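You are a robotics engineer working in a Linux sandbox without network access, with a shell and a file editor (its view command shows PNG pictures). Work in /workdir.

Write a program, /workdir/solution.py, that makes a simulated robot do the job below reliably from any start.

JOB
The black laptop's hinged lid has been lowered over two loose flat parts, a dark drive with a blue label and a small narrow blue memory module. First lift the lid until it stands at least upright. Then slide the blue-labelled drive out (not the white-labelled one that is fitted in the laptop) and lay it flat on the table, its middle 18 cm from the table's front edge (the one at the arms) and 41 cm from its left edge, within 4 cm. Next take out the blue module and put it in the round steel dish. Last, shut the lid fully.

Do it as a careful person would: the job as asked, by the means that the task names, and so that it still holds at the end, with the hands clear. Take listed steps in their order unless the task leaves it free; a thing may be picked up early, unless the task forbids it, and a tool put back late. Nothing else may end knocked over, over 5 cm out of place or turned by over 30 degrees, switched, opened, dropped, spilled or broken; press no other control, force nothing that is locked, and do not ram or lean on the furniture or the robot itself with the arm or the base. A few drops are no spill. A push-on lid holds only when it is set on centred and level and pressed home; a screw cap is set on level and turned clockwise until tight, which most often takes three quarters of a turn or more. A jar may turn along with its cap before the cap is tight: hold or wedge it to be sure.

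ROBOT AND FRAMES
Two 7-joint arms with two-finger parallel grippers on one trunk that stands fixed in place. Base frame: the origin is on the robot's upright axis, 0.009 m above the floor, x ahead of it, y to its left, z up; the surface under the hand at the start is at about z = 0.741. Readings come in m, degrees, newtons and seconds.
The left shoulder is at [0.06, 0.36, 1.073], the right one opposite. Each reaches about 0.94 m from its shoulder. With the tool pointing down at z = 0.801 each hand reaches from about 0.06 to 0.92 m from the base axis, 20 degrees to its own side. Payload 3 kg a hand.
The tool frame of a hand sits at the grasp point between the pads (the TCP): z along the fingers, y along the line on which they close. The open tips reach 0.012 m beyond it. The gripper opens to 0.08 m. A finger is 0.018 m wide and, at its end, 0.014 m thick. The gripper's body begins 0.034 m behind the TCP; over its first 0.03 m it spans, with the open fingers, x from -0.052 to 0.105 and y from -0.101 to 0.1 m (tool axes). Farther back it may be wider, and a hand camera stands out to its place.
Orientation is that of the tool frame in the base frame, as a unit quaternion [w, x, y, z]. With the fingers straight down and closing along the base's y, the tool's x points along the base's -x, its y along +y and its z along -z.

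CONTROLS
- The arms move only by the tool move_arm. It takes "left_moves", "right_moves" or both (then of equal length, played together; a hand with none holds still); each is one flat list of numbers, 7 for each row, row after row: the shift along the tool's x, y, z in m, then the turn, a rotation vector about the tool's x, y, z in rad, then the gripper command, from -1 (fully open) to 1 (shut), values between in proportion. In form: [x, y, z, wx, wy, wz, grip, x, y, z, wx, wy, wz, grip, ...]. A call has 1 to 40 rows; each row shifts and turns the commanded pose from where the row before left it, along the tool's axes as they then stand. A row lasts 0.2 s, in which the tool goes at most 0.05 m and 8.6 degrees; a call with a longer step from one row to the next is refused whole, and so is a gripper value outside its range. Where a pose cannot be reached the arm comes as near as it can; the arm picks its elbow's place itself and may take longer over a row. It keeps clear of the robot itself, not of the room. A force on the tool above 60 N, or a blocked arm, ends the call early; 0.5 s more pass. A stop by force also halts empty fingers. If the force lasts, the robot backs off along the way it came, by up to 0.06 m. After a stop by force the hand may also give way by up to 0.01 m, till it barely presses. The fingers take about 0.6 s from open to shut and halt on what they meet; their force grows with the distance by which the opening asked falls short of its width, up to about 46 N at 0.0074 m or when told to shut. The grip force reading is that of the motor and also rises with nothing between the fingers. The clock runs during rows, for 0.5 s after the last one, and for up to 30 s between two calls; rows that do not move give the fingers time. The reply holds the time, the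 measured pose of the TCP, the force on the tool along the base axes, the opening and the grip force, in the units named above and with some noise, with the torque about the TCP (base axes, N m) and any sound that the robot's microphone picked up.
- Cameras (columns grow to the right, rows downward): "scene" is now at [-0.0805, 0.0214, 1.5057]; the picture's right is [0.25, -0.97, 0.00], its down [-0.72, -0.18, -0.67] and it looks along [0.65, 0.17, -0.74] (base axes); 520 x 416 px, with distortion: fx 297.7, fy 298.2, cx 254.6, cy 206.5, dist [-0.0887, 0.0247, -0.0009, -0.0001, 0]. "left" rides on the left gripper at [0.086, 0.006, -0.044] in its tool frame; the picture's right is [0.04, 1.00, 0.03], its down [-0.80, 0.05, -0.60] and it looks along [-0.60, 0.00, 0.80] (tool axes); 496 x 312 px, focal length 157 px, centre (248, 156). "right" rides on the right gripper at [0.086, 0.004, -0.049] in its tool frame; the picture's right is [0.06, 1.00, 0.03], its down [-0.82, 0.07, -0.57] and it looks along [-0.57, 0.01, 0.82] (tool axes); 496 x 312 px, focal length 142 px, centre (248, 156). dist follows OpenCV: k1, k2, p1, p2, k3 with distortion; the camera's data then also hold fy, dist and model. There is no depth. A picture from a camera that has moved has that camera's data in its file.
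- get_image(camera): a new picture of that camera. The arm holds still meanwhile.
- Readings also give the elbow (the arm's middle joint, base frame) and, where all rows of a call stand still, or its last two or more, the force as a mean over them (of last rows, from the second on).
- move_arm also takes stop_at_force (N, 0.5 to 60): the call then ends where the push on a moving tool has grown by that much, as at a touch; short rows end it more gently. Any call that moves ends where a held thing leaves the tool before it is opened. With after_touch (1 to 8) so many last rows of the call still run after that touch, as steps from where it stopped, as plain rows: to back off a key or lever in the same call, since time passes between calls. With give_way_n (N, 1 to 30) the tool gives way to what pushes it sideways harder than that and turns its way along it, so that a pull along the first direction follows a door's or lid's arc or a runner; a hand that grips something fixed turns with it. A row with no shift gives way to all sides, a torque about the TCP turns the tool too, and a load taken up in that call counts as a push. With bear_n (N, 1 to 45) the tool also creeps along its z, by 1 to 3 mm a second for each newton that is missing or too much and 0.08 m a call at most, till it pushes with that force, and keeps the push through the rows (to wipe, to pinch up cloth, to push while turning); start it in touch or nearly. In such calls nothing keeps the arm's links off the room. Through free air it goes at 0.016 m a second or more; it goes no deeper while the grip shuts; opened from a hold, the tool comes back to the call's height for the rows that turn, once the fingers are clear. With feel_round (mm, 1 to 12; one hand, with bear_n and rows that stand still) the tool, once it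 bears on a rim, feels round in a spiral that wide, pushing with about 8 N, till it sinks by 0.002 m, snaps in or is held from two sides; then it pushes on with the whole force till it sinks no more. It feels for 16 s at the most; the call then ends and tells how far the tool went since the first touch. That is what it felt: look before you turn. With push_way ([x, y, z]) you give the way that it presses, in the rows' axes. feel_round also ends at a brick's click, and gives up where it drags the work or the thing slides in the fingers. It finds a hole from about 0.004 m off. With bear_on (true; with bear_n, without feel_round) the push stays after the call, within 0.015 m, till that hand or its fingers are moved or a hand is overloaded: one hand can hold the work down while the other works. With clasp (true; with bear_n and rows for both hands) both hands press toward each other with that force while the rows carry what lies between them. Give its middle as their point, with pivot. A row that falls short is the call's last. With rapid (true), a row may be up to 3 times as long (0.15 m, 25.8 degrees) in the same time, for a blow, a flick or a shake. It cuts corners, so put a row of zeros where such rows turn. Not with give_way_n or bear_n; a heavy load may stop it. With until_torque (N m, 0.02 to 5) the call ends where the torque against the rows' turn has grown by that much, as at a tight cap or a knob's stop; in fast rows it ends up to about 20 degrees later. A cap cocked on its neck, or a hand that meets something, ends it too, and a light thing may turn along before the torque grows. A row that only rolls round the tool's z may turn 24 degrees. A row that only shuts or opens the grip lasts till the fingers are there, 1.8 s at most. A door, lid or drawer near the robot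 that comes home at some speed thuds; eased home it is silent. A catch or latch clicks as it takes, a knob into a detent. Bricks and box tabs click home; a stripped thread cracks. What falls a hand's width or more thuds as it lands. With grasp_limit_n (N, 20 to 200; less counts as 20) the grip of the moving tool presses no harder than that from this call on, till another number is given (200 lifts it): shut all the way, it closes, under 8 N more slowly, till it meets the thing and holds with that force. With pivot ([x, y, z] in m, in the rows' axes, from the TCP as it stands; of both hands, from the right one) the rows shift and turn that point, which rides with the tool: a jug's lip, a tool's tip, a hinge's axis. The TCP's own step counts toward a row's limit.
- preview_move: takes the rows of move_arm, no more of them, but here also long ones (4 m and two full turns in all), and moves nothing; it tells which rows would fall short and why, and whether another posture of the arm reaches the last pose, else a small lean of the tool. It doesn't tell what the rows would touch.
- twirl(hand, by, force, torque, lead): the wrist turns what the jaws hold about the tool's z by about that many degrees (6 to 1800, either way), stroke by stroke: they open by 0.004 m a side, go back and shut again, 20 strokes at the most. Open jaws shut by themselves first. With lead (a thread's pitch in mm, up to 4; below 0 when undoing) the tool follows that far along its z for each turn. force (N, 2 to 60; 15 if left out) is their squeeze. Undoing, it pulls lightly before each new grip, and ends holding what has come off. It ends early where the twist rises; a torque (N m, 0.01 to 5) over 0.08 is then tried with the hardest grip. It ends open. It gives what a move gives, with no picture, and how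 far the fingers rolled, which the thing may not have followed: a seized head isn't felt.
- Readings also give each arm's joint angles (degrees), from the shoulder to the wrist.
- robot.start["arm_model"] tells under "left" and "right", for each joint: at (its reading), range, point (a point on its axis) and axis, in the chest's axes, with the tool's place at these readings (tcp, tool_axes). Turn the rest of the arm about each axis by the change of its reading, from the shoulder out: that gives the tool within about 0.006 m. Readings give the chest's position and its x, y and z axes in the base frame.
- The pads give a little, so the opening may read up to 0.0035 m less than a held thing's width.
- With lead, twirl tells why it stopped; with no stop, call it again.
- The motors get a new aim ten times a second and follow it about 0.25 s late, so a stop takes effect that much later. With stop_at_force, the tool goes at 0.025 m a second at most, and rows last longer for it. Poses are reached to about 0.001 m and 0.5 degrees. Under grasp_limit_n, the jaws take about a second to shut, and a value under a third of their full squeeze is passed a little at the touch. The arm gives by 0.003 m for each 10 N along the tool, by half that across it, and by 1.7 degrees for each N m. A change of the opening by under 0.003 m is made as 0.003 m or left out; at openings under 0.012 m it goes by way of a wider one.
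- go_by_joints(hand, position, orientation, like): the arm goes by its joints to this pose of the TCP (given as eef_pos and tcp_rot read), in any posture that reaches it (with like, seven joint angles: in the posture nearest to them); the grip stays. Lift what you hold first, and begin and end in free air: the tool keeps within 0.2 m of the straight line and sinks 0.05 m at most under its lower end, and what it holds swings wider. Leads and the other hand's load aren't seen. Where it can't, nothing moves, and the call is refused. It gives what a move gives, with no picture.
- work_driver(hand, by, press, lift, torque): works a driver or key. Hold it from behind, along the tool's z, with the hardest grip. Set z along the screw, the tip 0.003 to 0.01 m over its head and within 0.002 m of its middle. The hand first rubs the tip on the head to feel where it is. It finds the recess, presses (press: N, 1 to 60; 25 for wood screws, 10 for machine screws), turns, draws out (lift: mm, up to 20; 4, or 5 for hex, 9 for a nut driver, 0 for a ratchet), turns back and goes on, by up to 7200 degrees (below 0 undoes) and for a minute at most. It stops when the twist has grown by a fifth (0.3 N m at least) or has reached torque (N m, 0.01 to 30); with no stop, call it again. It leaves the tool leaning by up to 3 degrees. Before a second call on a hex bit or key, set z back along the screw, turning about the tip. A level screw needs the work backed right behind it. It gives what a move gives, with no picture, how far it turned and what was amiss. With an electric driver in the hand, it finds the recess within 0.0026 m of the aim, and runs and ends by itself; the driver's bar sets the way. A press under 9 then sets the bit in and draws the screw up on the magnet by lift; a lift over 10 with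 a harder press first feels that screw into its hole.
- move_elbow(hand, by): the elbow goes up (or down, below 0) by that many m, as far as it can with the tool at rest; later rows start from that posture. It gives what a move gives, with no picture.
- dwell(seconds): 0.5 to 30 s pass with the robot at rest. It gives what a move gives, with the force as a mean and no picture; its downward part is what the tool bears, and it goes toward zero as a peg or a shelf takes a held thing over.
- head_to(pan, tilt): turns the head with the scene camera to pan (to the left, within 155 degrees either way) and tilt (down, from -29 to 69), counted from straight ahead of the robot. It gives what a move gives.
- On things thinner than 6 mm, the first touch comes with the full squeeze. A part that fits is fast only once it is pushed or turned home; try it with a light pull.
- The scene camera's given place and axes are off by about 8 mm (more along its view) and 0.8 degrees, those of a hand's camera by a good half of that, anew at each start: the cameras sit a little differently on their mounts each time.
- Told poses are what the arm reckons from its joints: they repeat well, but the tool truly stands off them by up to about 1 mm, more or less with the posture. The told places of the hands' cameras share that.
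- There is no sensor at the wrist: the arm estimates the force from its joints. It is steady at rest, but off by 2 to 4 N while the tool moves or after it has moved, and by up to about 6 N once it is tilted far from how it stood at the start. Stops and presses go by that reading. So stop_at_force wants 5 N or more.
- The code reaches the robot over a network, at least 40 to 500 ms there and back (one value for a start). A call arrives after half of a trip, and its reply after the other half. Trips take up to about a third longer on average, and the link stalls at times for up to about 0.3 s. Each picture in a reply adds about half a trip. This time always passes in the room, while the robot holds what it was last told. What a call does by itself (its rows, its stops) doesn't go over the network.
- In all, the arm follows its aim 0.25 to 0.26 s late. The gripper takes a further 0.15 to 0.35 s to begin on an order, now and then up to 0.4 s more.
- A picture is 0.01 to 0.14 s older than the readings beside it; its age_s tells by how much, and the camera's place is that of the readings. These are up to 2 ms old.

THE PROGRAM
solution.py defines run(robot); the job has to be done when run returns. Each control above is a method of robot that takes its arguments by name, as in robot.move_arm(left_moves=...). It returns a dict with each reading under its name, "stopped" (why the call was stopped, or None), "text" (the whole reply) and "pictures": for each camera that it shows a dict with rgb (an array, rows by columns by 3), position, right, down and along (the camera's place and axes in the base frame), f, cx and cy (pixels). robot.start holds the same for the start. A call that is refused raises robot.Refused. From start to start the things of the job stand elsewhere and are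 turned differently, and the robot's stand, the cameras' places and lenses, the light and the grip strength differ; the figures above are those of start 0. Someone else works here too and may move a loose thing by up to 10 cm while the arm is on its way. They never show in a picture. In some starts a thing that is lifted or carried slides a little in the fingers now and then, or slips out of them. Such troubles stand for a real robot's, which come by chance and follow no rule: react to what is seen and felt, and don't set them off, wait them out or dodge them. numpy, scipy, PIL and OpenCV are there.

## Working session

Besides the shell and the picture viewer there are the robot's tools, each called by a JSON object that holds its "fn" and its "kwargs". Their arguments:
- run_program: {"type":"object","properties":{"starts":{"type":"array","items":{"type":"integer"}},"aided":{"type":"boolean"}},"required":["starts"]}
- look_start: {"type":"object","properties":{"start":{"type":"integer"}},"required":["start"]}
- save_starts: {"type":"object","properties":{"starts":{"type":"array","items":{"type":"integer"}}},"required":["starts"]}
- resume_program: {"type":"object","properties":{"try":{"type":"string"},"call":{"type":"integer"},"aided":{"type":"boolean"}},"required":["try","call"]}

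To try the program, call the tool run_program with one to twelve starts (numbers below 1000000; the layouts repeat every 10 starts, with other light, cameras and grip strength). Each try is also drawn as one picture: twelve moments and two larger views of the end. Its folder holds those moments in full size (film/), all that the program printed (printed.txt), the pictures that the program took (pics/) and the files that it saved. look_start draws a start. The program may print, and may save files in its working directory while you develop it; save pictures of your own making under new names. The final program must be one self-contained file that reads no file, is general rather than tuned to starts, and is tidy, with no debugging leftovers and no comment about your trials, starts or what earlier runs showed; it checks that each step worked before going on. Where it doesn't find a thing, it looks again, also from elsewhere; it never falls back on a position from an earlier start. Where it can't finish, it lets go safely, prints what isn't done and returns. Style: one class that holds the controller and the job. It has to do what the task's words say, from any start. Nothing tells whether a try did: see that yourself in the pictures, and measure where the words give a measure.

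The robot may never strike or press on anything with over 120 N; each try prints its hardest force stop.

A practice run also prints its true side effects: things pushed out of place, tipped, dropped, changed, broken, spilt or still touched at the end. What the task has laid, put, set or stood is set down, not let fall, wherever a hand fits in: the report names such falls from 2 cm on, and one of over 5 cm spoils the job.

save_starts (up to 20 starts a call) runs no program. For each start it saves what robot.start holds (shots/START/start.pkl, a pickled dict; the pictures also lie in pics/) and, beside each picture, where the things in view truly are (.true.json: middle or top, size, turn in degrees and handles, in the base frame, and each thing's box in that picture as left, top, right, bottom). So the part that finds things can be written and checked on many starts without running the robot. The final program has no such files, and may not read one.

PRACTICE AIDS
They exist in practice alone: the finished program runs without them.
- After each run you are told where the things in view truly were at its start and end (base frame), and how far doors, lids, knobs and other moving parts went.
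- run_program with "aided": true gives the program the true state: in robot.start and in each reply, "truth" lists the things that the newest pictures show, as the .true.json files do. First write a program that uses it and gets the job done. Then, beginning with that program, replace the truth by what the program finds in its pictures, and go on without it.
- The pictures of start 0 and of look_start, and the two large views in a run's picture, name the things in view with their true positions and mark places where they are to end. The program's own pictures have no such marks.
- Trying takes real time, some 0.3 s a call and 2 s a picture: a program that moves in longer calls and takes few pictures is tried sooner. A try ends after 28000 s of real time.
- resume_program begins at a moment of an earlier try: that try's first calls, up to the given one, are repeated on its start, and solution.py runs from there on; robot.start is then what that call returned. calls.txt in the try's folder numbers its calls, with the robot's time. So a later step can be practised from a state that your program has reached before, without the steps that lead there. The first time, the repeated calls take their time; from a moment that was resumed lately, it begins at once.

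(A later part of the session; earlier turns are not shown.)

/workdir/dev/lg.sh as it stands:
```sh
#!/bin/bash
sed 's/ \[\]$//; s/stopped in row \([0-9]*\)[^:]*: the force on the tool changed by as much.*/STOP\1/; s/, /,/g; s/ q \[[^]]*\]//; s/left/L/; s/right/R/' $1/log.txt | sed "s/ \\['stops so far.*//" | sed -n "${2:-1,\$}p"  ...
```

{"fn": "run_program", "kwargs": {"starts": [80,81,82,83,84,85,86,87], "aided": true}}

```text
start 80: the program ran to its end; ended at 177 s after 95 calls; force stops 0; side effects: new memory on the floor; screw dish was pushed out of place; picture: runs/026_start80/film.png
truly, at the start (base frame, m): laptop screen lid middle [0.736, 0.161, 0.787], turned to 15.0 degrees (shut 0.0, open 130.0); solid state drive middle [0.745, 0.078, 0.755], turned 166.0 degrees; table front strip top [0.43, -0.286, 0.741], turned -83.0 degrees; steel screw dish middle [0.31, 0.231, 0.752], turned -64.0 degrees; clear purple screwdriver middle [0.658, 0.37, 0.746], turned 61.0 degrees; tweezer leaf middle [0.63, -0.122, 0.746], turned to -0.0 degrees (shut 0.0, open 3.0); steel tweezers middle [0.633, -0.118, 0.742], turned 52.0 degrees; yellow-capped precision screwdriver middle [0.709, -0.161, 0.746], turned 30.0 degrees; green socket board middle [0.694, 0.295, 0.75], turned -58.0 degrees
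truly, at the end (base frame, m): laptop screen lid middle [0.833, 0.221, 0.853], turned to 100.5 degrees (shut 0.0, open 130.0); solid state drive middle [0.452, 0.019, 0.744], turned -91.0 degrees; table front strip top [0.43, -0.286, 0.741], turned -83.0 degrees; blue memory module middle [0.298, 0.524, -0.008], turned 60.0 degrees; steel screw dish middle [0.3, 0.264, 0.752], turned -29.0 degrees; clear purple screwdriver middle [0.658, 0.37, 0.746], turned 61.0 degrees; old laptop keyboard middle [0.675, -0.446, 0.744], turned -29.0 degrees; laptop top case middle [0.677, -0.439, 0.745], turned -29.0 degrees; keyboard ribbon fold middle [0.703, -0.369, 0.757], turned to -1.6 degrees (shut 0.0, open 80.0); keyboard ribbon end middle [0.708, -0.355, 0.763], turned to -0.0 degrees (shut 0.0, open 80.0); green socket board middle [0.695, 0.295, 0.75], turned -58.0 degrees
truly, parts that move: laptop screen lid turns from 0 (shut) to 130 (open) degrees: 15 at the start, 14.4 to 100.5 on the way, 100.5 at the end; tweezer leaf turns from 0 (shut) to 3 (open) degrees: -0 at the start, -0 to -0 on the way, -0 at the end; keyboard ribbon fold turns from 0 (shut) to 80 (open) degrees: -1.6 at the start, -1.6 to -1.6 on the way, -1.6 at the end; silver foil tape turns from 0 (shut) to 150 (open) degrees: -0 at the start, -0 to -0 on the way, -0 at the end; keyboard ribbon root turns from 0 (shut) to 80 (open) degrees: -1.8 at the start, -1.8 to -1.8 on the way, -1.8 at the end; keyboard ribbon end turns from 0 (shut) to 80 (open) degrees: -0 at the start, -0 to -0 on the way, -0 at the end
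Stopped: the left hand did not get where it had to (out of reach). Not done: put the module in the dish; shut the lid; check that both parts still lie in their places; draw the hands back.

start 81: the program ran to its end; ended at 292 s after 164 calls; force stops 0; side effects: none; picture: runs/026_start81/film.png
truly, at the start (base frame, m): laptop screen lid middle [0.732, 0.068, 0.794], turned to 15.0 degrees (shut 0.0, open 130.0); solid state drive middle [0.727, -0.006, 0.763], turned -36.0 degrees; table front strip top [0.428, -0.358, 0.749], turned -85.0 degrees; steel screw dish middle [0.326, 0.219, 0.76], turned -105.0 degrees; clear purple screwdriver middle [0.606, 0.228, 0.754], turned 16.0 degrees; green socket board middle [0.711, 0.206, 0.758], turned -67.0 degrees; left laptop speaker middle [0.632, 0.091, 0.755], turned -67.0 degrees; memory module middle [0.675, 0.088, 0.756], turned -67.0 degrees; opened laptop middle [0.729, 0.067, 0.756], turned -67.0 degrees
truly, at the end (base frame, m): laptop screen lid middle [0.724, 0.067, 0.769], turned to -0.0 degrees (shut 0.0, open 130.0); solid state drive middle [0.458, -0.056, 0.752], turned -88.0 degrees; table front strip top [0.428, -0.358, 0.749], turned -85.0 degrees; blue memory module middle [0.325, 0.22, 0.754], turned -18.0 degrees; steel screw dish middle [0.326, 0.219, 0.76], turned -105.0 degrees; clear purple screwdriver middle [0.606, 0.228, 0.754], turned 16.0 degrees; old laptop keyboard middle [0.664, -0.522, 0.752], turned -62.0 degrees; laptop top case middle [0.669, -0.518, 0.753], turned -62.0 degrees; keyboard ribbon fold middle [0.729, -0.473, 0.765], turned to -1.6 degrees (shut 0.0, open 80.0); silver foil tape middle [0.702, -0.525, 0.755], turned to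 -0.0 degrees (shut 0.0, open 150.0); keyboard ribbon end middle [0.741, -0.464, 0.77], turned to -0.0 degrees (shut 0.0, open 80.0)
truly, parts that move: laptop screen lid turns from 0 (shut) to 130 (open) degrees: 15 at the start, -0 to 101.1 on the way, -0 at the end; keyboard ribbon fold turns from 0 (shut) to 80 (open) degrees: -1.6 at the start, -1.6 to -1.6 on the way, -1.6 at the end; silver foil tape turns from 0 (shut) to 150 (open) degrees: -0 at the start, -0 to -0 on the way, -0 at the end; keyboard ribbon end turns from 0 (shut) to 80 (open) degrees: -0 at the start, -0 to -0 on the way, -0 at the end; tweezer leaf turns from 0 (shut) to 3 (open) degrees: -0 at the start, -0 to -0 on the way, -0 at the end
Done: the drive lies on the table, the module is in the dish and the lid is shut.

start 82: the program ran to its end; ended at 307 s after 142 calls; force stops 0; side effects: none; picture: runs/026_start82/film.png
truly, at the start (base frame, m): laptop screen lid middle [0.789, -0.01, 0.795], turned to 15.0 degrees (shut 0.0, open 130.0); solid state drive middle [0.769, -0.082, 0.762], turned 87.0 degrees; table front strip top [0.388, -0.373, 0.749], turned -97.0 degrees; steel screw dish middle [0.501, 0.232, 0.76], turned -104.0 degrees; clear purple screwdriver middle [0.771, 0.209, 0.754], turned -9.0 degrees; left laptop speaker middle [0.703, 0.048, 0.756], turned -88.0 degrees; right laptop speaker middle [0.7, -0.072, 0.756], turned -88.0 degrees; tweezer leaf middle [0.622, -0.33, 0.754], turned to -0.0 degrees (shut 0.0, open 3.0); steel tweezers middle [0.623, -0.324, 0.75], turned 81.0 degrees; long black and orange screwdriver middle [0.812, -0.219, 0.757], turned -5.0 degrees; thick black screwdriver middle [0.806, -0.236,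 0.759], turned -1.0 degrees; yellow-capped precision screwdriver middle [0.746, -0.301, 0.754], turned 4.0 degrees; hard drive middle [0.765, -0.096, 0.755], turned -88.0 degrees; memory module middle [0.743, 0.029, 0.757], turned -88.0 degrees; slim pink screwdriver middle [0.764, -0.264, 0.753], turned 178.0 degrees; green socket board middle [0.82, 0.126, 0.758], turned -88.0 degrees
truly, at the end (base frame, m): laptop screen lid middle [0.785, -0.011, 0.77], turned to -0.0 degrees (shut 0.0, open 130.0); solid state drive middle [0.479, -0.081, 0.753], turned 87.0 degrees; table front strip top [0.388, -0.373, 0.749], turned -97.0 degrees; blue memory module middle [0.499, 0.232, 0.754], turned 144.0 degrees; steel screw dish middle [0.501, 0.231, 0.76], turned -104.0 degrees; tweezer leaf middle [0.622, -0.33, 0.754], turned to -0.0 degrees (shut 0.0, open 3.0); steel tweezers middle [0.623, -0.324, 0.75], turned 81.0 degrees; old laptop keyboard middle [0.573, -0.588, 0.752], turned -94.0 degrees; laptop top case middle [0.58, -0.588, 0.753], turned -94.0 degrees; silver foil tape middle [0.604, -0.612, 0.755], turned to -0.0 degrees (shut 0.0, open 150.0); keyboard ribbon fold middle [0.655, -0.582, 0.765], turned to -1.6 degrees (shut 0.0, open 80.0); keyboard ribbon end middle [0.67, -0.581, 0.771], turned to -0.0 degrees (shut 0.0, open 80.0)
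truly, parts that move: laptop screen lid turns from 0 (shut) to 130 (open) degrees: 15 at the start, -0 to 100.6 on the way, -0 at the end; tweezer leaf turns from 0 (shut) to 3 (open) degrees: -0 at the start, -0 to -0 on the way, -0 at the end; silver foil tape turns from 0 (shut) to 150 (open) degrees: -0 at the start, -0 to -0 on the way, -0 at the end; keyboard ribbon fold turns from 0 (shut) to 80 (open) degrees: -1.6 at the start, -1.6 to -1.6 on the way, -1.6 at the end; keyboard ribbon end turns from 0 (shut) to 80 (open) degrees: -0 at the start, -0 to -0 on the way, -0 at the end; keyboard ribbon root turns from 0 (shut) to 80 (open) degrees: -1.8 at the start, -1.8 to -1.8 on the way, -1.8 at the end
Done: the drive lies on the table, the module is in the dish and the lid is shut.

start 83: the program ran to its end; ended at 292 s after 137 calls; force stops 0; side effects: none; picture: runs/026_start83/film.png
truly, at the start (base frame, m): laptop screen lid middle [0.778, 0.003, 0.794], turned to 15.0 degrees (shut 0.0, open 130.0); solid state drive middle [0.714, -0.069, 0.762], turned 38.0 degrees; table front strip top [0.4, -0.374, 0.748], turned -93.0 degrees; steel screw dish middle [0.456, 0.103, 0.759], turned -63.0 degrees; tweezer leaf middle [0.626, -0.222, 0.753], turned to -0.0 degrees (shut 0.0, open 3.0); clear purple screwdriver middle [0.68, 0.202, 0.753], turned 19.0 degrees
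truly, at the end (base frame, m): laptop screen lid middle [0.773, 0.003, 0.769], turned to -0.0 degrees (shut 0.0, open 130.0); solid state drive middle [0.468, -0.078, 0.751], turned -75.0 degrees; table front strip top [0.4, -0.374, 0.748], turned -93.0 degrees; blue memory module middle [0.455, 0.102, 0.753], turned -164.0 degrees; steel screw dish middle [0.457, 0.103, 0.759], turned -63.0 degrees; old laptop keyboard middle [0.609, -0.575, 0.751], turned -147.0 degrees; tweezer leaf middle [0.626, -0.222, 0.753], turned to -0.0 degrees (shut 0.0, open 3.0); steel tweezers middle [0.626, -0.216, 0.749], turned 88.0 degrees; laptop top case middle [0.614, -0.58, 0.752], turned -147.0 degrees; clear purple screwdriver middle [0.68, 0.202, 0.753], turned 19.0 degrees
truly, parts that move: laptop screen lid turns from 0 (shut) to 130 (open) degrees: 15 at the start, -0 to 101.2 on the way, -0 at the end; tweezer leaf turns from 0 (shut) to 3 (open) degrees: -0 at the start, -0 to -0 on the way, -0 at the end; silver foil tape turns from 0 (shut) to 150 (open) degrees: -0 at the start, -0 to -0 on the way, -0 at the end
Done: the drive lies on the table, the module is in the dish and the lid is shut.

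start 84: the program ran to its end; ended at 281 s after 153 calls; force stops 1, the hardest at 60 N; side effects: none; picture: runs/026_start84/film.png
truly, at the start (base frame, m): laptop screen lid middle [0.739, -0.011, 0.794], turned to 15.0 degrees (shut 0.0, open 130.0); solid state drive middle [0.715, -0.096, 0.762], turned 65.0 degrees; table front strip top [0.396, -0.412, 0.748], turned -91.0 degrees; steel screw dish middle [0.459, 0.146, 0.76], turned -21.0 degrees; clear purple screwdriver middle [0.656, 0.215, 0.754], turned 12.0 degrees; green socket board middle [0.748, 0.128, 0.758], turned -79.0 degrees; left laptop speaker middle [0.646, 0.032, 0.755], turned -79.0 degrees; memory module middle [0.688, 0.02, 0.756], turned -79.0 degrees; opened laptop middle [0.735, -0.012, 0.755], turned -79.0 degrees; tweezer leaf middle [0.646, -0.28, 0.753], turned to -0.0 degrees (shut 0.0, open 3.0)
truly, at the end (base frame, m): laptop screen lid middle [0.733, -0.012, 0.769], turned to -0.0 degrees (shut 0.0, open 130.0); solid state drive middle [0.45, -0.119, 0.752], turned 92.0 degrees; table front strip top [0.396, -0.412, 0.748], turned -91.0 degrees; blue memory module middle [0.459, 0.145, 0.754], turned 107.0 degrees; steel screw dish middle [0.459, 0.146, 0.76], turned -21.0 degrees; tweezer leaf middle [0.646, -0.28, 0.753], turned to -0.0 degrees (shut 0.0, open 3.0); steel tweezers middle [0.649, -0.276, 0.749], turned 46.0 degrees; old laptop keyboard middle [0.615, -0.597, 0.752], turned -81.0 degrees; clear purple screwdriver middle [0.656, 0.215, 0.754], turned 12.0 degrees; yellow-capped precision screwdriver middle [0.699, -0.328, 0.754], turned 37.0 degrees; laptop top case middle [0.622, -0.595, 0.753], turned -81.0 degrees
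truly, parts that move: laptop screen lid turns from 0 (shut) to 130 (open) degrees: 15 at the start, -0 to 100.5 on the way, -0 at the end; tweezer leaf turns from 0 (shut) to 3 (open) degrees: -0 at the start, -0 to -0 on the way, -0 at the end; keyboard ribbon fold turns from 0 (shut) to 80 (open) degrees: -1.6 at the start, -1.6 to -1.6 on the way, -1.6 at the end; silver foil tape turns from 0 (shut) to 150 (open) degrees: -0 at the start, -0 to -0 on the way, -0 at the end; keyboard ribbon end turns from 0 (shut) to 80 (open) degrees: -0 at the start, -0 to -0 on the way, -0 at the end
Done: the drive lies on the table, the module is in the dish and the lid is shut.

start 85: the program ran to its end; ended at 315 s after 140 calls; force stops 0; side effects: none; picture: runs/026_start85/film.png
truly, at the start (base frame, m): laptop screen lid middle [0.757, 0.078, 0.797], turned to 15.0 degrees (shut 0.0, open 130.0); solid state drive middle [0.746, -0.006, 0.766], turned -105.0 degrees; table front strip top [0.396, -0.324, 0.752], turned -90.0 degrees; steel screw dish middle [0.435, 0.113, 0.763], turned 167.0 degrees; tweezer leaf middle [0.646, -0.176, 0.757], turned to -0.0 degrees (shut 0.0, open 3.0); steel tweezers middle [0.649, -0.172, 0.752], turned 47.0 degrees; yellow-capped precision screwdriver middle [0.724, -0.23, 0.757], turned 35.0 degrees; right laptop speaker middle [0.695, -0.012, 0.758], turned -68.0 degrees; long black and orange screwdriver middle [0.799, -0.124, 0.76], turned 2.0 degrees; clear purple screwdriver middle [0.661, 0.292, 0.757], turned -19.0 degrees; thick black screwdriver middle [0.795, -0.141, 0.761], turned 6.0 degrees; slim pink screwdriver middle [0.756, -0.173, 0.755], turned -176.0 degrees; green socket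 board middle [0.738, 0.216, 0.761], turned -68.0 degrees; hard drive middle [0.765, -0.011, 0.758], turned -68.0 degrees; left laptop speaker middle [0.656, 0.102, 0.758], turned -68.0 degrees; memory module middle [0.7, 0.098, 0.759], turned -68.0 degrees
truly, at the end (base frame, m): laptop screen lid middle [0.752, 0.076, 0.772], turned to -0.0 degrees (shut 0.0, open 130.0); solid state drive middle [0.454, -0.024, 0.755], turned -96.0 degrees; table front strip top [0.396, -0.324, 0.752], turned -90.0 degrees; blue memory module middle [0.433, 0.113, 0.757], turned -9.0 degrees; steel screw dish middle [0.436, 0.112, 0.763], turned 167.0 degrees; old laptop keyboard middle [0.604, -0.522, 0.755], turned -81.0 degrees; clear purple screwdriver middle [0.661, 0.292, 0.757], turned -19.0 degrees; laptop top case middle [0.611, -0.52, 0.756], turned -81.0 degrees; silver foil tape middle [0.639, -0.538, 0.758], turned to -0.0 degrees (shut 0.0, open 150.0); keyboard ribbon fold middle [0.682, -0.497, 0.768], turned to -1.6 degrees (shut 0.0, open 80.0); keyboard ribbon end middle [0.696, -0.493, 0.773], turned to -0.0 degrees (shut 0.0, open 80.0)
truly, parts that move: laptop screen lid turns from 0 (shut) to 130 (open) degrees: 15 at the start, -0 to 104 on the way, -0 at the end; tweezer leaf turns from 0 (shut) to 3 (open) degrees: -0 at the start, -0 to -0 on the way, -0 at the end; silver foil tape turns from 0 (shut) to 150 (open) degrees: -0 at the start, -0 to -0 on the way, -0 at the end; keyboard ribbon fold turns from 0 (shut) to 80 (open) degrees: -1.6 at the start, -1.6 to -1.6 on the way, -1.6 at the end; keyboard ribbon end turns from 0 (shut) to 80 (open) degrees: -0 at the start, -0 to -0 on the way, -0 at the end
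Done: the drive lies on the table, the module is in the dish and the lid is shut.

start 86: the program ran to its end; ended at 336 s after 145 calls; force stops 0; side effects: none; picture: runs/026_start86/film.png
truly, at the start (base frame, m): laptop screen lid middle [0.778, 0.026, 0.801], turned to 15.0 degrees (shut 0.0, open 130.0); solid state drive middle [0.773, -0.072, 0.769], turned 144.0 degrees; table front strip top [0.444, -0.39, 0.756], turned -87.0 degrees; steel screw dish middle [0.402, 0.092, 0.767], turned 103.0 degrees; tweezer leaf middle [0.705, -0.238, 0.761], turned to -0.0 degrees (shut 0.0, open 3.0); steel tweezers middle [0.705, -0.233, 0.756], turned 91.0 degrees
truly, at the end (base frame, m): laptop screen lid middle [0.731, 0.009, 0.776], turned to -0.0 degrees (shut 0.0, open 130.0); solid state drive middle [0.489, -0.087, 0.759], turned 80.0 degrees; table front strip top [0.444, -0.39, 0.756], turned -87.0 degrees; blue memory module middle [0.4, 0.091, 0.761], turned -2.0 degrees; steel screw dish middle [0.402, 0.091, 0.767], turned 103.0 degrees; clear purple screwdriver middle [0.63, 0.199, 0.761], turned 34.0 degrees; old laptop keyboard middle [0.682, -0.565, 0.759], turned -122.0 degrees
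truly, parts that move: laptop screen lid turns from 0 (shut) to 130 (open) degrees: 15 at the start, -0 to 101.7 on the way, -0 at the end; tweezer leaf turns from 0 (shut) to 3 (open) degrees: -0 at the start, -0 to -0 on the way, -0 at the end
Done: the drive lies on the table, the module is in the dish and the lid is shut.

start 87: the program ran to its end; ended at 323 s after 172 calls; force stops 0; side effects: none; picture: runs/026_start87/film.png
truly, at the start (base frame, m): laptop screen lid middle [0.785, 0.051, 0.795], turned to 15.0 degrees (shut 0.0, open 130.0); solid state drive middle [0.761, -0.022, 0.762], turned -167.0 degrees; table front strip top [0.434, -0.339, 0.749], turned -90.0 degrees; steel screw dish middle [0.486, 0.148, 0.76], turned 171.0 degrees; tweezer leaf middle [0.643, -0.182, 0.754], turned to -0.0 degrees (shut 0.0, open 3.0); steel tweezers middle [0.647, -0.178, 0.75], turned 44.0 degrees; right laptop speaker middle [0.693, -0.008, 0.756], turned -91.0 degrees; yellow-capped precision screwdriver middle [0.804, -0.219, 0.754], turned 1.0 degrees; long black and orange screwdriver middle [0.838, -0.139, 0.757], turned 2.0 degrees; thick black screwdriver middle [0.833, -0.156, 0.759], turned 6.0 degrees; hard drive middle [0.758, -0.034, 0.755], turned -91.0 degrees; slim pink screwdriver middle [0.794, -0.188, 0.753], turned -176.0 degrees
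truly, at the end (base frame, m): laptop screen lid middle [0.77, 0.053, 0.77], turned to -0.0 degrees (shut 0.0, open 130.0); solid state drive middle [0.49, -0.041, 0.752], turned 98.0 degrees; table front strip top [0.434, -0.339, 0.749], turned -90.0 degrees; blue memory module middle [0.485, 0.15, 0.754], turned -42.0 degrees; steel screw dish middle [0.486, 0.148, 0.76], turned 171.0 degrees; old laptop keyboard middle [0.647, -0.522, 0.752], turned -66.0 degrees; clear purple screwdriver middle [0.675, 0.286, 0.754], turned 12.0 degrees; laptop top case middle [0.653, -0.518, 0.753], turned -66.0 degrees
truly, parts that move: laptop screen lid turns from 0 (shut) to 130 (open) degrees: 15 at the start, -0 to 101.8 on the way, -0 at the end; tweezer leaf turns from 0 (shut) to 3 (open) degrees: -0 at the start, -0 to -0 on the way, -0 at the end; silver foil tape turns from 0 (shut) to 150 (open) degrees: -0 at the start, -0 to -0 on the way, -0 at the end; keyboard ribbon fold turns from 0 (shut) to 80 (open) degrees: -1.6 at the start, -1.6 to -1.6 on the way, -1.6 at the end; keyboard ribbon end turns from 0 (shut) to 80 (open) degrees: -0 at the start, -0 to -0 on the way, -0 at the end; keyboard ribbon root turns from 0 (shut) to 80 (open) degrees: -1.8 at the start, -1.8 to -1.8 on the way, -1.8 at the end
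Done: the drive lies on the table, the module is in the dish and the lid is shut.
```

```bash
cd /workdir && python dev/sm.py runs/026_*; n=$(grep -n fake runs/026_start80/log.txt | cut -d: -f1); dev/lg.sh runs/026_start80 "$n,\$" 250; for r in runs/026_*; do echo $r; grep -A100 fake $r/log.txt | grep "fake\|dishlook\|seek_dish" | head -6; done
```

```text
80: Il14 pin12.0 sw3N sw5N Il100 pkl11.2 ok pkl9.0 SLIP no-m(p15)
81: Il15 pin12.2 sw1N sw4N Il100 pkr11.7 ok pkl8.1 ok Il100 pin5.7 sw3N Il9 shut14.3 Il-1 pkr0.0 ok
82: Ir14 pin12.2 sw4N sw3N Il100 pkr11.3 ok pkl7.7 ok Il100 pin5.2 sw8N Il10 shut16.1 Il-1
83: Ir16 pin12.7 sw9N sw3N Ir100 pkr10.0 ok pkl7.9 ok Ir100 pin5.8 sw7N Ir7 shut16.6 Ir-0
84: Il14 !t45.5 the force on the tool pin11.4FAIL Il14 pin10.9 sw4N sw6N Il99 pkr12.0 ok pkl7.2 ok Il99 pin5.3 sw7N Il7 shut15.2 Il-1
85: Il15 pin11.3 sw8N sw8N Il102 pkr11.2 ok pkl8.9 ok Il102 pin5.5 sw2N Il8 shut18.8 Il0
86: Il15 pin11.5 sw3N sw0N Il101 pkr13.2 ok pkl8.2 ok Il101 pin5.3 sw5N Il15 shut12.6 Il-0
87: Il15 pin11.7 sw3N sw3N Il100 pkr11.1 SLIP pkr11.4 ok pkl8.1 SLIP pkl10.7 ok Il101 pin5.8 sw4N Il9 shut11.4 Il-0
fake 142 0.084
 t149.5 l p[0.7037 0.2228 0.7761] tip23.1 F[1.0,2.3,-0.3] w0.0211  
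 t152.1 l p[0.5768 0.1444 0.785 ] tip32.0 F[1.1,1.1,0.5] w0.0211  
 t157.7 l p[0.2437 0.2827 0.7857] tip32.7 F[0.6,0.1,0.2] w0.0211  
dishlook p14 False [0.2435 0.2837] [0.31,0.251,0.756]
 t159.7 l p[0.1847 0.308  0.7855] tip32.5 F[0.0,1.2,0.2] w0.0161 stopped in row 6 (L hand): the held thing left the tool; the commanded pose is now the measured one 
 t160.9 l p[0.1847 0.3077 0.7856] tip32.6 F[-0.4,1.0,-0.2] w0.0  ['heard: thud,thud']
carry L False tip32.6 [-0.4,1.0,-0.2] 0.0
 t162.1 l p[0.1844 0.3079 0.8235] tip70.5 F[0.3,1.6,-0.5] w0.0  
 t164.5 l p[0.2312 0.3376 0.8397] tip86.7 F[0.8,1.1,0.1] w0.0798  
dishlook p15 True [0.2999 0.2655] [0.3,0.264,0.752]
see p15 module None [[0.298,0.524,-0.008],60.0,180] dish [0.2999 0.2655]
   truedish [[0.3,0.264,0.752],-29.0,0]
 t166.2 l p[0.1848 0.3055 0.8668] tip113.8 F[-0.1,1.6,-0.2] w0.0798  
 t167.1 l p[0.184  0.3042 0.8657] tip112.7 F[1.1,3.1,1.5] w0.0798  
 t168.5 l p[0.2224 0.2903 0.9338] tip180.8 F[-1.1,-1.4,-0.1] w0.0798  
 t171.5 l p[0.1815 0.2895 1.0165] tip263.5 F[-0.3,2.8,-1.1] w0.0798  
runs/026_start80
fake 142 0.084
dishlook p14 False [0.2435 0.2837] [0.31, 0.251, 0.756]
dishlook p15 True [0.2999 0.2655] [0.3, 0.264, 0.752]
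runs/026_start81
fake 214 0.081
dishlook p14 True [0.3232 0.219 ] [0.326, 0.219, 0.76]
dishlook p15 True [0.3248 0.2204] [0.326, 0.219, 0.76]
dishlook p17 True [0.3268 0.2198] [0.326, 0.219, 0.76]
dishlook p22 False [0.3268 0.2198] [0.326, 0.219, 0.76]
dishlook p23 False [0.3268 0.2198] [0.326, 0.219, 0.76]
runs/026_start82
fake 198 0.079
dishlook p14 True [0.4967 0.2312] [0.501, 0.232, 0.76]
dishlook p15 True [0.4989 0.2326] [0.501, 0.232, 0.76]
dishlook p17 True [0.501 0.231] [0.501, 0.231, 0.76]
dishlook p22 False [0.501 0.231] [0.501, 0.231, 0.76]
dishlook p23 True [0.5007 0.2314] [0.501, 0.231, 0.76]
runs/026_start83
fake 336 0.07
dishlook p14 True [0.4547 0.1013] [0.456, 0.103, 0.759]
dishlook p15 True [0.4536 0.1013] [0.456, 0.103, 0.759]
dishlook p17 True [0.4558 0.1017] [0.457, 0.103, 0.759]
dishlook p22 True [0.4573 0.1004] [0.457, 0.103, 0.759]
dishlook p23 True [0.4557 0.1019] [0.457, 0.103, 0.759]
runs/026_start84
fake 43 0.094
dishlook p16 True [0.4601 0.1475] [0.459, 0.146, 0.76]
dishlook p17 True [0.4578 0.1475] [0.459, 0.146, 0.76]
dishlook p19 True [0.4589 0.1456] [0.459, 0.146, 0.76]
dishlook p24 False [0.4589 0.1456] [0.459, 0.146, 0.76]
dishlook p25 True [0.4587 0.1455] [0.459, 0.146, 0.76]
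runs/026_start85
fake 170 0.095
dishlook p14 False [0.3413 0.126 ] [0.435, 0.113, 0.763]
dishlook p15 False [0.3413 0.126 ] [0.435, 0.113, 0.763]
dishlook p16 True [0.4342 0.1126] [0.435, 0.113, 0.763]
dishlook p18 True [0.4364 0.1123] [0.436, 0.112, 0.763]
dishlook p23 True [0.4359 0.1092] [0.436, 0.112, 0.763]
runs/026_start86
fake 334 0.087
dishlook p14 True [0.4028 0.0905] [0.402, 0.092, 0.767]
dishlook p15 True [0.4008 0.0913] [0.402, 0.092, 0.767]
dishlook p17 True [0.4032 0.0905] [0.402, 0.091, 0.767]
dishlook p22 True [0.402  0.0858] [0.402, 0.091, 0.767]
dishlook p23 True [0.4029 0.0908] [0.402, 0.091, 0.767]
runs/026_start87
fake 79 0.098
dishlook p17 False [0.5029 0.2423] [0.486, 0.148, 0.76]
dishlook p18 False [0.5029 0.2423] [0.486, 0.148, 0.76]
dishlook p19 True [0.4877 0.152 ] [0.486, 0.148, 0.76]
dishlook p20 True [0.485  0.1493] [0.486, 0.148, 0.76]
dishlook p22 True [0.4867 0.1475] [0.486, 0.148, 0.76]
```

```bash
cd /workdir && grep -n "inspect\|confirm\|^pin\|swing\|press" runs/026_start86/log.txt | cut -c1-200; grep -n "inspect\|confirm\|^pin\|swing\|press" runs/026_start87/log.txt | cut -c1-200
```

```text
15:inspect p4 left [ 0.8673  0.0572 19.7054 15.1062] err [1.3 1.2 0.4 0.1] share 1.0
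17:confirm p5 True err [0.8 1.4 0.1 0.1] share 0.91
22:pin right True tip11.5 [4.9, -0.7, 45.7] 0.0799
29:swing_lid left True tip170.2 [0.1, 0.8, 2.8] 0.0799
37:swing_lid left True tip220.6 [-0.2, 0.1, 0.1] 0.0799
47:inspect p6 left [  0.8667   0.0553  19.6832 101.0506] err [ 0.7  0.3  0.5 -0.2] share 0.98
116:inspect p18 left [  0.8655   0.056   19.4195 101.1956] err [ 0.5  0.   0.8 -0.2] share 0.96
118:confirm p19 True err [ 0.6 -1.   0.1 -0.2] share 0.8
123:pin right True tip5.3 [4.8, -1.8, 45.5] 0.0156
133:swing_lid left True tip151.2 [2.2, 1.5, 4.4] 0.0799
144:inspect p20 left [ 0.8158  0.0572 29.2623 15.1932] err [0.8 0.2 0.7 0.2] share 0.98
150:press_lid left True tip102.6 [0.4, 0.4, 0.8] 0.0
152:inspect p21 left [ 0.8172  0.0566 29.4169 -0.2695] err [ 1.2  0.6  0.8 -0.3] share 0.92
16:inspect p5 left [ 0.8774  0.0515 -0.2685 14.7082] err [-0.6  1.5  0.3 -0.3] share 0.9
18:confirm p6 True err [-0.1 -2.3 -0.2 -0.3] share 0.61
23:pin right True tip11.7 [-0.3, -3.1, 45.9] 0.0794
30:swing_lid left True tip170.9 [-1.4, -0.5, 2.6] 0.08
38:swing_lid left True tip222.6 [-1.9, -1.4, 2.4] 0.08
48:inspect p7 left [  0.8746   0.0528   0.6093 100.4845] err [-1.4  2.8  1.2 -0.4] share 0.88
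155:inspect p23 left [  0.8742   0.053    0.6905 100.7257] err [-1.8  3.   1.3 -0.4] share 0.88
157:confirm p24 True err [-0.7  0.7  0.1 -0.4] share 0.6
162:pin right True tip5.8 [-2.5, -6.0, 46.2] 0.0145
171:swing_lid left True tip149.1 [0.9, 0.1, 4.3] 0.08
182:inspect p25 left [0.8665 0.0569 1.7333 9.3289] err [ 0.5  1.9  0.6 -0.4] share 0.85
188:press_lid left True tip101.4 [-0.6, -1.5, -0.8] 0.0
190:inspect p26 left [ 0.8668  0.056   1.7842 -0.4172] err [-0.2  1.   0.6 -0.4] share 0.8
```

View /workdir/runs/026_start80/film.png

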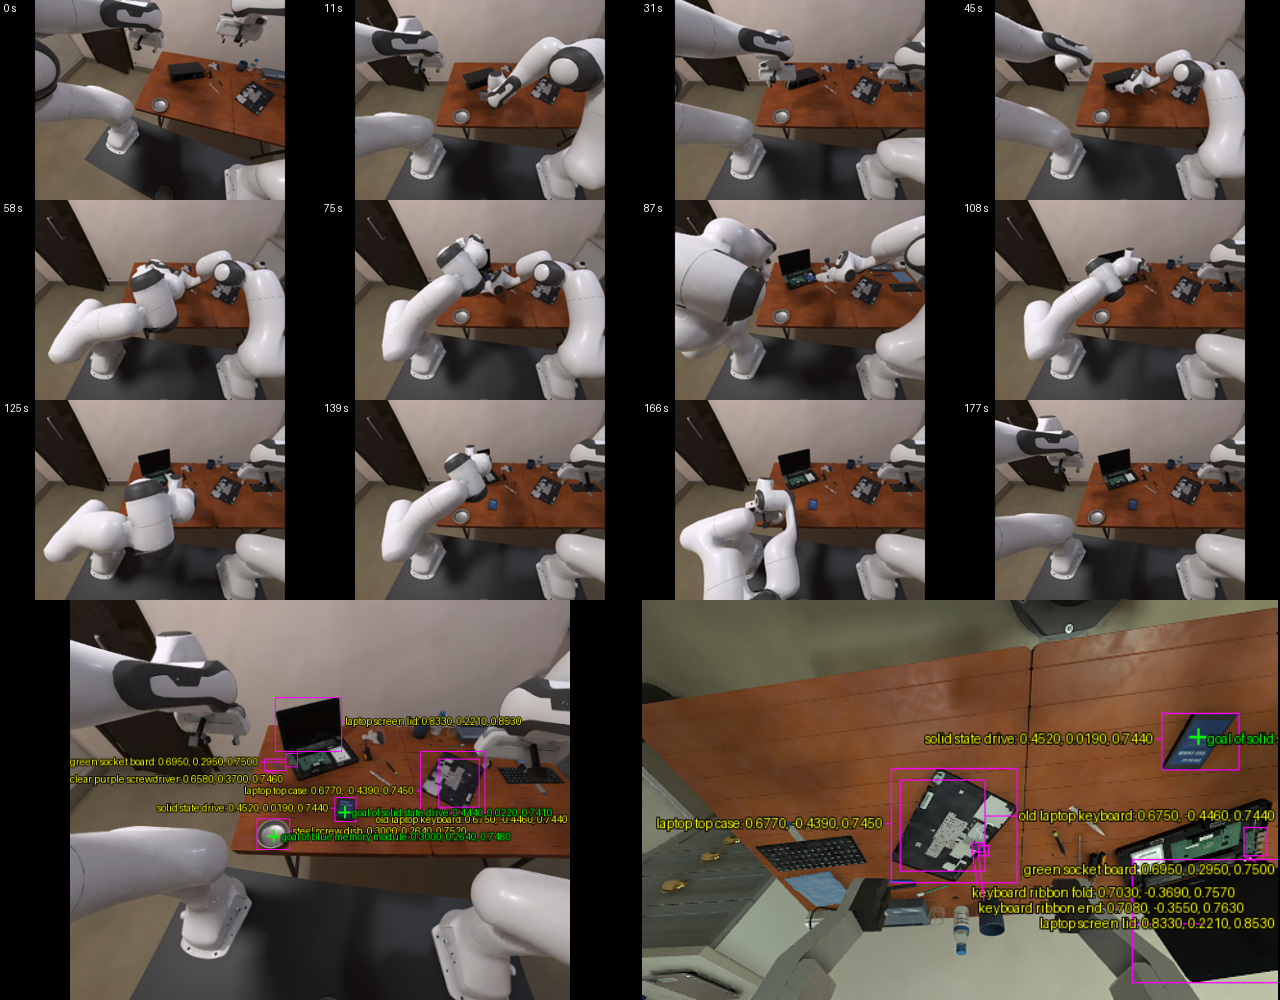

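```bash
cd /workdir && dev/lg.sh runs/026_start86 116,152 200; echo; dev/lg.sh runs/026_start87 162,183 200; echo;  grep -n "see p.*drive\|pick\|carry" runs/026_start81/log.txt | sed 's/array//g; s/np.float64//g' | cut -c1-200
```

```text
inspect p18 L [  0.8655   0.056   19.4195 101.1956] err [ 0.5  0.   0.8 -0.2] share 0.96
 t236.7 r p[ 0.6339 -0.0253  0.8128] tip44.9 F[0.4,1.6,-1.7] w0.0799  
confirm p19 True err [ 0.6 -1.   0.1 -0.2] share 0.8
 t240.1 r p[0.7073 0.0015 0.7822] tip14.3 F[2.7,-1.5,0.0] w0.016  
 t243.4 r p[0.7076 0.0017 0.7742] tip6.3 F[3.4,-0.9,1.9] w0.016 stop_at_force TOUCH 
 t245.3 r p[0.7076 0.0017 0.7741] tip6.2 F[3.5,-0.8,2.4] w0.016 stop_at_force TOUCH 
 t248.4 r p[0.7072 0.0016 0.7732] tip5.3 F[4.8,-1.8,45.5] w0.0156 bear_n bear_on  
pin R True tip5.3 [4.8,-1.8,45.5] 0.0156
 t251.5 l p[0.8468 0.1515 0.9627] tip194.8 F[0.5,0.6,0.7] w0.0796  
 t253.6 l p[0.8792 0.1389 0.9306] tip162.7 F[-7.4,0.9,4.9] w0.0796  
 t256.1 l p[0.8388 0.1284 0.94  ] tip172.1 F[13.0,6.9,5.0] w0.0799  
 t258.6 l p[0.7859 0.1098 0.9407] tip172.8 F[14.0,5.5,8.9] w0.0799  
 t261.0 l p[0.7411 0.0942 0.9332] tip165.3 F[6.5,6.0,13.8] w0.0799  
 t263.4 l p[0.7058 0.0818 0.9243] tip156.4 F[5.5,5.7,14.2] w0.0799  
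 t264.9 l p[0.697  0.0789 0.9183] tip150.4 F[5.7,3.0,14.2] w0.0799  
 t266.2 l p[0.6971 0.0788 0.9187] tip150.8 F[2.7,2.1,9.1] w0.0799  
 t267.5 l p[0.6974 0.0787 0.9191] tip151.2 F[2.2,1.5,4.4] w0.0799  
swing_lid L True tip151.2 [2.2,1.5,4.4] 0.0799
 t270.5 r p[0.7063 0.0026 0.7738] tip5.9 F[-0.4,-1.0,6.3] w0.016 bear_n  
 t272.1 r p[0.7075 0.0023 0.7805] tip12.6 F[2.2,-2.5,-2.3] w0.016  
 t273.7 r p[0.7081 0.0017 0.7912] tip23.3 F[2.6,0.1,-0.9] w0.016  
 t275.4 r p[ 0.6611 -0.0145  0.7964] tip28.5 F[3.0,-1.2,0.0] w0.016  
 t277.0 r p[ 0.6031 -0.033   0.826 ] tip58.1 F[2.7,-1.3,0.1] w0.016  
 t279.0 r p[ 0.6422 -0.1471  0.9471] tip179.2 F[3.0,-1.4,-1.1] w0.016  
 t284.2 l p[0.6989 0.078  0.9146] tip146.7 F[0.0,1.1,7.4] w0.0799  
 t289.1 l p[0.6334 0.047  0.8207] tip52.8 F[-5.3,-4.7,22.4] w0.0792  
 t292.0 l p[0.6344 0.0482 0.8997] tip131.8 F[-0.6,0.0,2.1] w0.0796  
 t294.2 l p[0.6092 0.2531 1.0256] tip257.7 F[-0.3,-0.4,-0.8] w0.0796  
inspect p20 L [ 0.8158  0.0572 29.2623 15.1932] err [0.8 0.2 0.7 0.2] share 0.98
 t300.3 l p[0.6297 0.0206 0.8672] tip99.3 F[-0.2,-0.5,2.8] w0.0  
 t305.1 l p[0.6213 0.0161 0.8036] tip35.7 F[-4.7,1.6,14.4] w0.0  
 t308.8 l p[0.6215 0.0159 0.7917] tip23.8 F[-5.1,1.4,17.9] w0.0  
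 t310.4 l p[0.6216 0.0159 0.7917] tip23.8 F[-7.6,3.0,24.0] w0.0  
 t312.5 l p[0.6218 0.0177 0.8705] tip102.6 F[0.4,0.4,0.8] w0.0  
press_lid L True tip102.6 [0.4,0.4,0.8] 0.0
 t316.2 l p[0.528  0.2043 1.026 ] tip258.1 F[0.6,-0.6,0.5] w0.0799  
inspect p21 L [ 0.8172  0.0566 29.4169 -0.2695] err [ 1.2  0.6  0.8 -0.3] share 0.92

pin R True tip5.8 [-2.5,-6.0,46.2] 0.0145
 t252.4 l p[0.8849 0.1455 0.9573] tip195.8 F[-2.6,1.9,0.6] w0.08  
 t254.1 l p[0.9153 0.1251 0.9232] tip161.7 F[-3.6,0.7,3.2] w0.08  
 t256.3 l p[0.8692 0.1268 0.9347] tip173.2 F[16.0,-3.3,3.6] w0.08  
 t258.5 l p[0.8136 0.1274 0.9332] tip171.7 F[12.7,-0.4,5.7] w0.08  
 t260.6 l p[0.7677 0.128  0.9242] tip162.7 F[8.1,-1.5,7.4] w0.08  
 t262.5 l p[0.7319 0.1286 0.9152] tip153.7 F[9.8,0.1,10.1] w0.08  
 t263.5 l p[0.7248 0.1287 0.9105] tip149.0 F[8.4,0.7,9.5] w0.08  
 t264.4 l p[0.7252 0.1286 0.9106] tip149.1 F[0.9,0.1,4.3] w0.08  
swing_lid L True tip149.1 [0.9,0.1,4.3] 0.08
 t267.2 r p[0.7073 0.0528 0.7677] tip6.2 F[-5.7,0.7,7.1] w0.0159 bear_n  
 t268.5 r p[0.7083 0.0513 0.7738] tip12.3 F[-2.3,2.7,-2.0] w0.0163  
 t269.8 r p[0.7083 0.0512 0.7841] tip22.6 F[-3.6,0.0,-2.6] w0.0163  
 t271.2 r p[0.6578 0.0522 0.7894] tip27.9 F[-1.2,1.9,-3.3] w0.0163  
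 t272.5 r p[0.5981 0.0526 0.8193] tip57.8 F[-2.4,2.2,-3.8] w0.0163  
 t274.2 r p[ 0.597  -0.0669  0.9396] tip178.1 F[-2.5,2.3,-3.9] w0.0163  
 t278.0 l p[0.7268 0.1277 0.906 ] tip144.5 F[0.6,-0.7,8.4] w0.08  
 t282.6 l p[0.6549 0.1212 0.8104] tip48.9 F[0.1,-0.5,13.8] w0.08  
 t284.4 l p[0.6546 0.1219 0.8927] tip131.2 F[-0.4,-0.5,0.0] w0.08  
 t286.6 l p[0.6971 0.3217 1.021 ] tip259.5 F[-1.8,0.5,-0.5] w0.08  
inspect p25 L [0.8665 0.0569 1.7333 9.3289] err [ 0.5  1.9  0.6 -0.4] share 0.85
 t291.9 l p[0.6786 0.1112 0.8414] tip79.9 F[-0.9,-0.8,1.3] w0.0  

49:see p7 drive (([ 0.7295, -0.0052,  0.7659]), 55.5) [[0.728, -0.006, 0.763], -35.0, 0] dish [0.3258 0.2182]
56:see p8 drive (([ 0.7286, -0.0063,  0.7659]), 54.9) [[0.728, -0.006, 0.763], -35.0, 0] dish [0.3258 0.2182]
61:pick right True tip11.7 [-0.7, -1.0, 0.7] 0.0689
67:carry right True tip33.0 [-0.5, -1.4, -0.1] 0.0689
76:see p11 drive (([ 0.4571, -0.0546,  0.7559]), 1.5) [[0.456, -0.055, 0.752], -88.0, 0] dish [0.3258 0.2182]
93:pick left True tip8.1 [-1.0, 0.4, -1.1] 0.021
102:carry left True tip32.8 [0.4, -0.1, -1.4] 0.021
153:see p22 drive (([ 0.528 , -0.0541,  0.7559]), 0.5) [[0.527, -0.054, 0.752], -89.0, 0] dish [0.3268 0.2198]
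159:see p23 drive (([ 0.5277, -0.0543,  0.7559]), 180.0) [[0.527, -0.054, 0.752], -89.0, 0] dish [0.3268 0.2198]
165:pick right True tip0.0 [-0.7, -0.8, 0.8] 0.0689
170:carry right True tip32.6 [-1.0, 0.0, -0.8] 0.0689
179:see p26 drive (([ 0.4588, -0.0553,  0.7559]), 1.4) [[0.458, -0.056, 0.752], -88.0, 0] dish [0.3268 0.2198]
```

```bash
cd /workdir && cat > dev/shift.py <<'EOF'
import sys,re,glob,numpy as np
for d in sys.argv[1:]:
    try: L=[l for l in open(d+'/log.txt') if l.startswith('inspect')]
    except: continue
    P=[]
    for l in L:
        m=re.findall(r'\[([^\]]*)\]',l)
        p=np.array(m[0].split(),float)
        if len(m)>1: p=p-np.array(m[1].split(),float)*[1e-3,1e-3,1,1]
        P.append(p)
    if len(P)<4: continue
    c=lambda p: p[:2]-0.1*np.array([np.cos(np.radians(p[2])),np.sin(np.radians(p[2]))])
    mv=[np.linalg.norm(c(p)-c(P[0]))*1e3 for p in P]
    if max(mv)>6: print(d, ' '.join(f'{p[3]:.0f}:{m:.0f}mm/{p[2]-P[0][2]:.0f}' for p,m in zip(P,mv)))
EOF
python dev/shift.py runs/01[3-9]_* runs/02*; ls -d runs/01[3-9]_* runs/02* | wc -l
```

```text
runs/013_start23 15:0mm/0 65:1mm/0 103:1mm/0 103:1mm/0 0:6mm/-2
runs/014_start21 15:0mm/0 64:1mm/1 101:2mm/0 101:2mm/-0 -0:7mm/2
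runs/014_start32 15:0mm/0 58:5mm/-2 102:9mm/-3 102:9mm/-3 -0:9mm/-4
runs/014_start33 15:0mm/0 45:34mm/12 52:45mm/13 52:25mm/-10 51:39mm/-19
runs/016_start33 15:0mm/0 93:5mm/3 94:8mm/3 94:9mm/4 94:10mm/4 -0:10mm/-1
runs/017_start42 15:0mm/0 98:4mm/-1 98:4mm/-1 7:6mm/-2 5:5mm/-2 4:4mm/-2 3:4mm/-2
runs/019_start33 15:0mm/0 98:5mm/2 98:5mm/2 16:17mm/-3 0:12mm/-3
runs/019_start52 15:0mm/0 101:1mm/0 101:1mm/0 10:7mm/2 0:6mm/2
runs/019_start59 15:0mm/0 99:3mm/-1 99:3mm/-1 12:11mm/3 -0:9mm/3
runs/020_start33 15:0mm/0 98:3mm/2 98:2mm/2 13:16mm/-2 0:16mm/-2
runs/020_start45 15:0mm/0 100:1mm/-0 100:1mm/-0 8:7mm/1 -0:7mm/1
runs/020_start46 15:0mm/0 100:2mm/-0 100:2mm/-0 9:6mm/1 -0:6mm/1
runs/020_start59 15:0mm/0 99:3mm/-1 100:3mm/-1 12:11mm/3 -0:11mm/3
runs/022_start61 15:0mm/0 101:0mm/0 101:0mm/0 9:8mm/3 -0:7mm/3
runs/022_start68 15:0mm/0 97:3mm/-1 97:3mm/-1 13:10mm/2 0:9mm/2
runs/022_start69 15:0mm/0 101:1mm/-0 101:1mm/-1 10:12mm/2 -0:11mm/2
runs/023_start67 15:0mm/0 100:1mm/0 100:1mm/-0 9:9mm/2 -0:9mm/2
runs/023_start68 15:0mm/0 97:4mm/-2 97:4mm/-2 13:7mm/1 -0:6mm/1
runs/023_start69 15:0mm/0 100:2mm/-1 100:2mm/-0 10:9mm/2 0:7mm/2
runs/024_start68 15:0mm/0 97:4mm/-1 97:4mm/-1 13:7mm/1 -0:6mm/1
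runs/024_start75 15:0mm/0 100:3mm/-2 100:3mm/-2 11:7mm/1 0:7mm/1
runs/024_start79 15:0mm/0 101:1mm/-0 101:1mm/0 10:9mm/2 0:9mm/2
runs/025_start63 15:0mm/0 101:1mm/1 101:2mm/1 9:6mm/-1 0:6mm/-1
runs/025_start73 15:0mm/0 101:0mm/-0 101:1mm/1 9:7mm/-1 0:6mm/-1
runs/026_start86 15:0mm/0 101:1mm/-0 101:2mm/-1 15:47mm/9 0:46mm/9
runs/026_start87 15:0mm/0 101:2mm/-0 101:2mm/-0 10:12mm/2 -0:11mm/2
88
```

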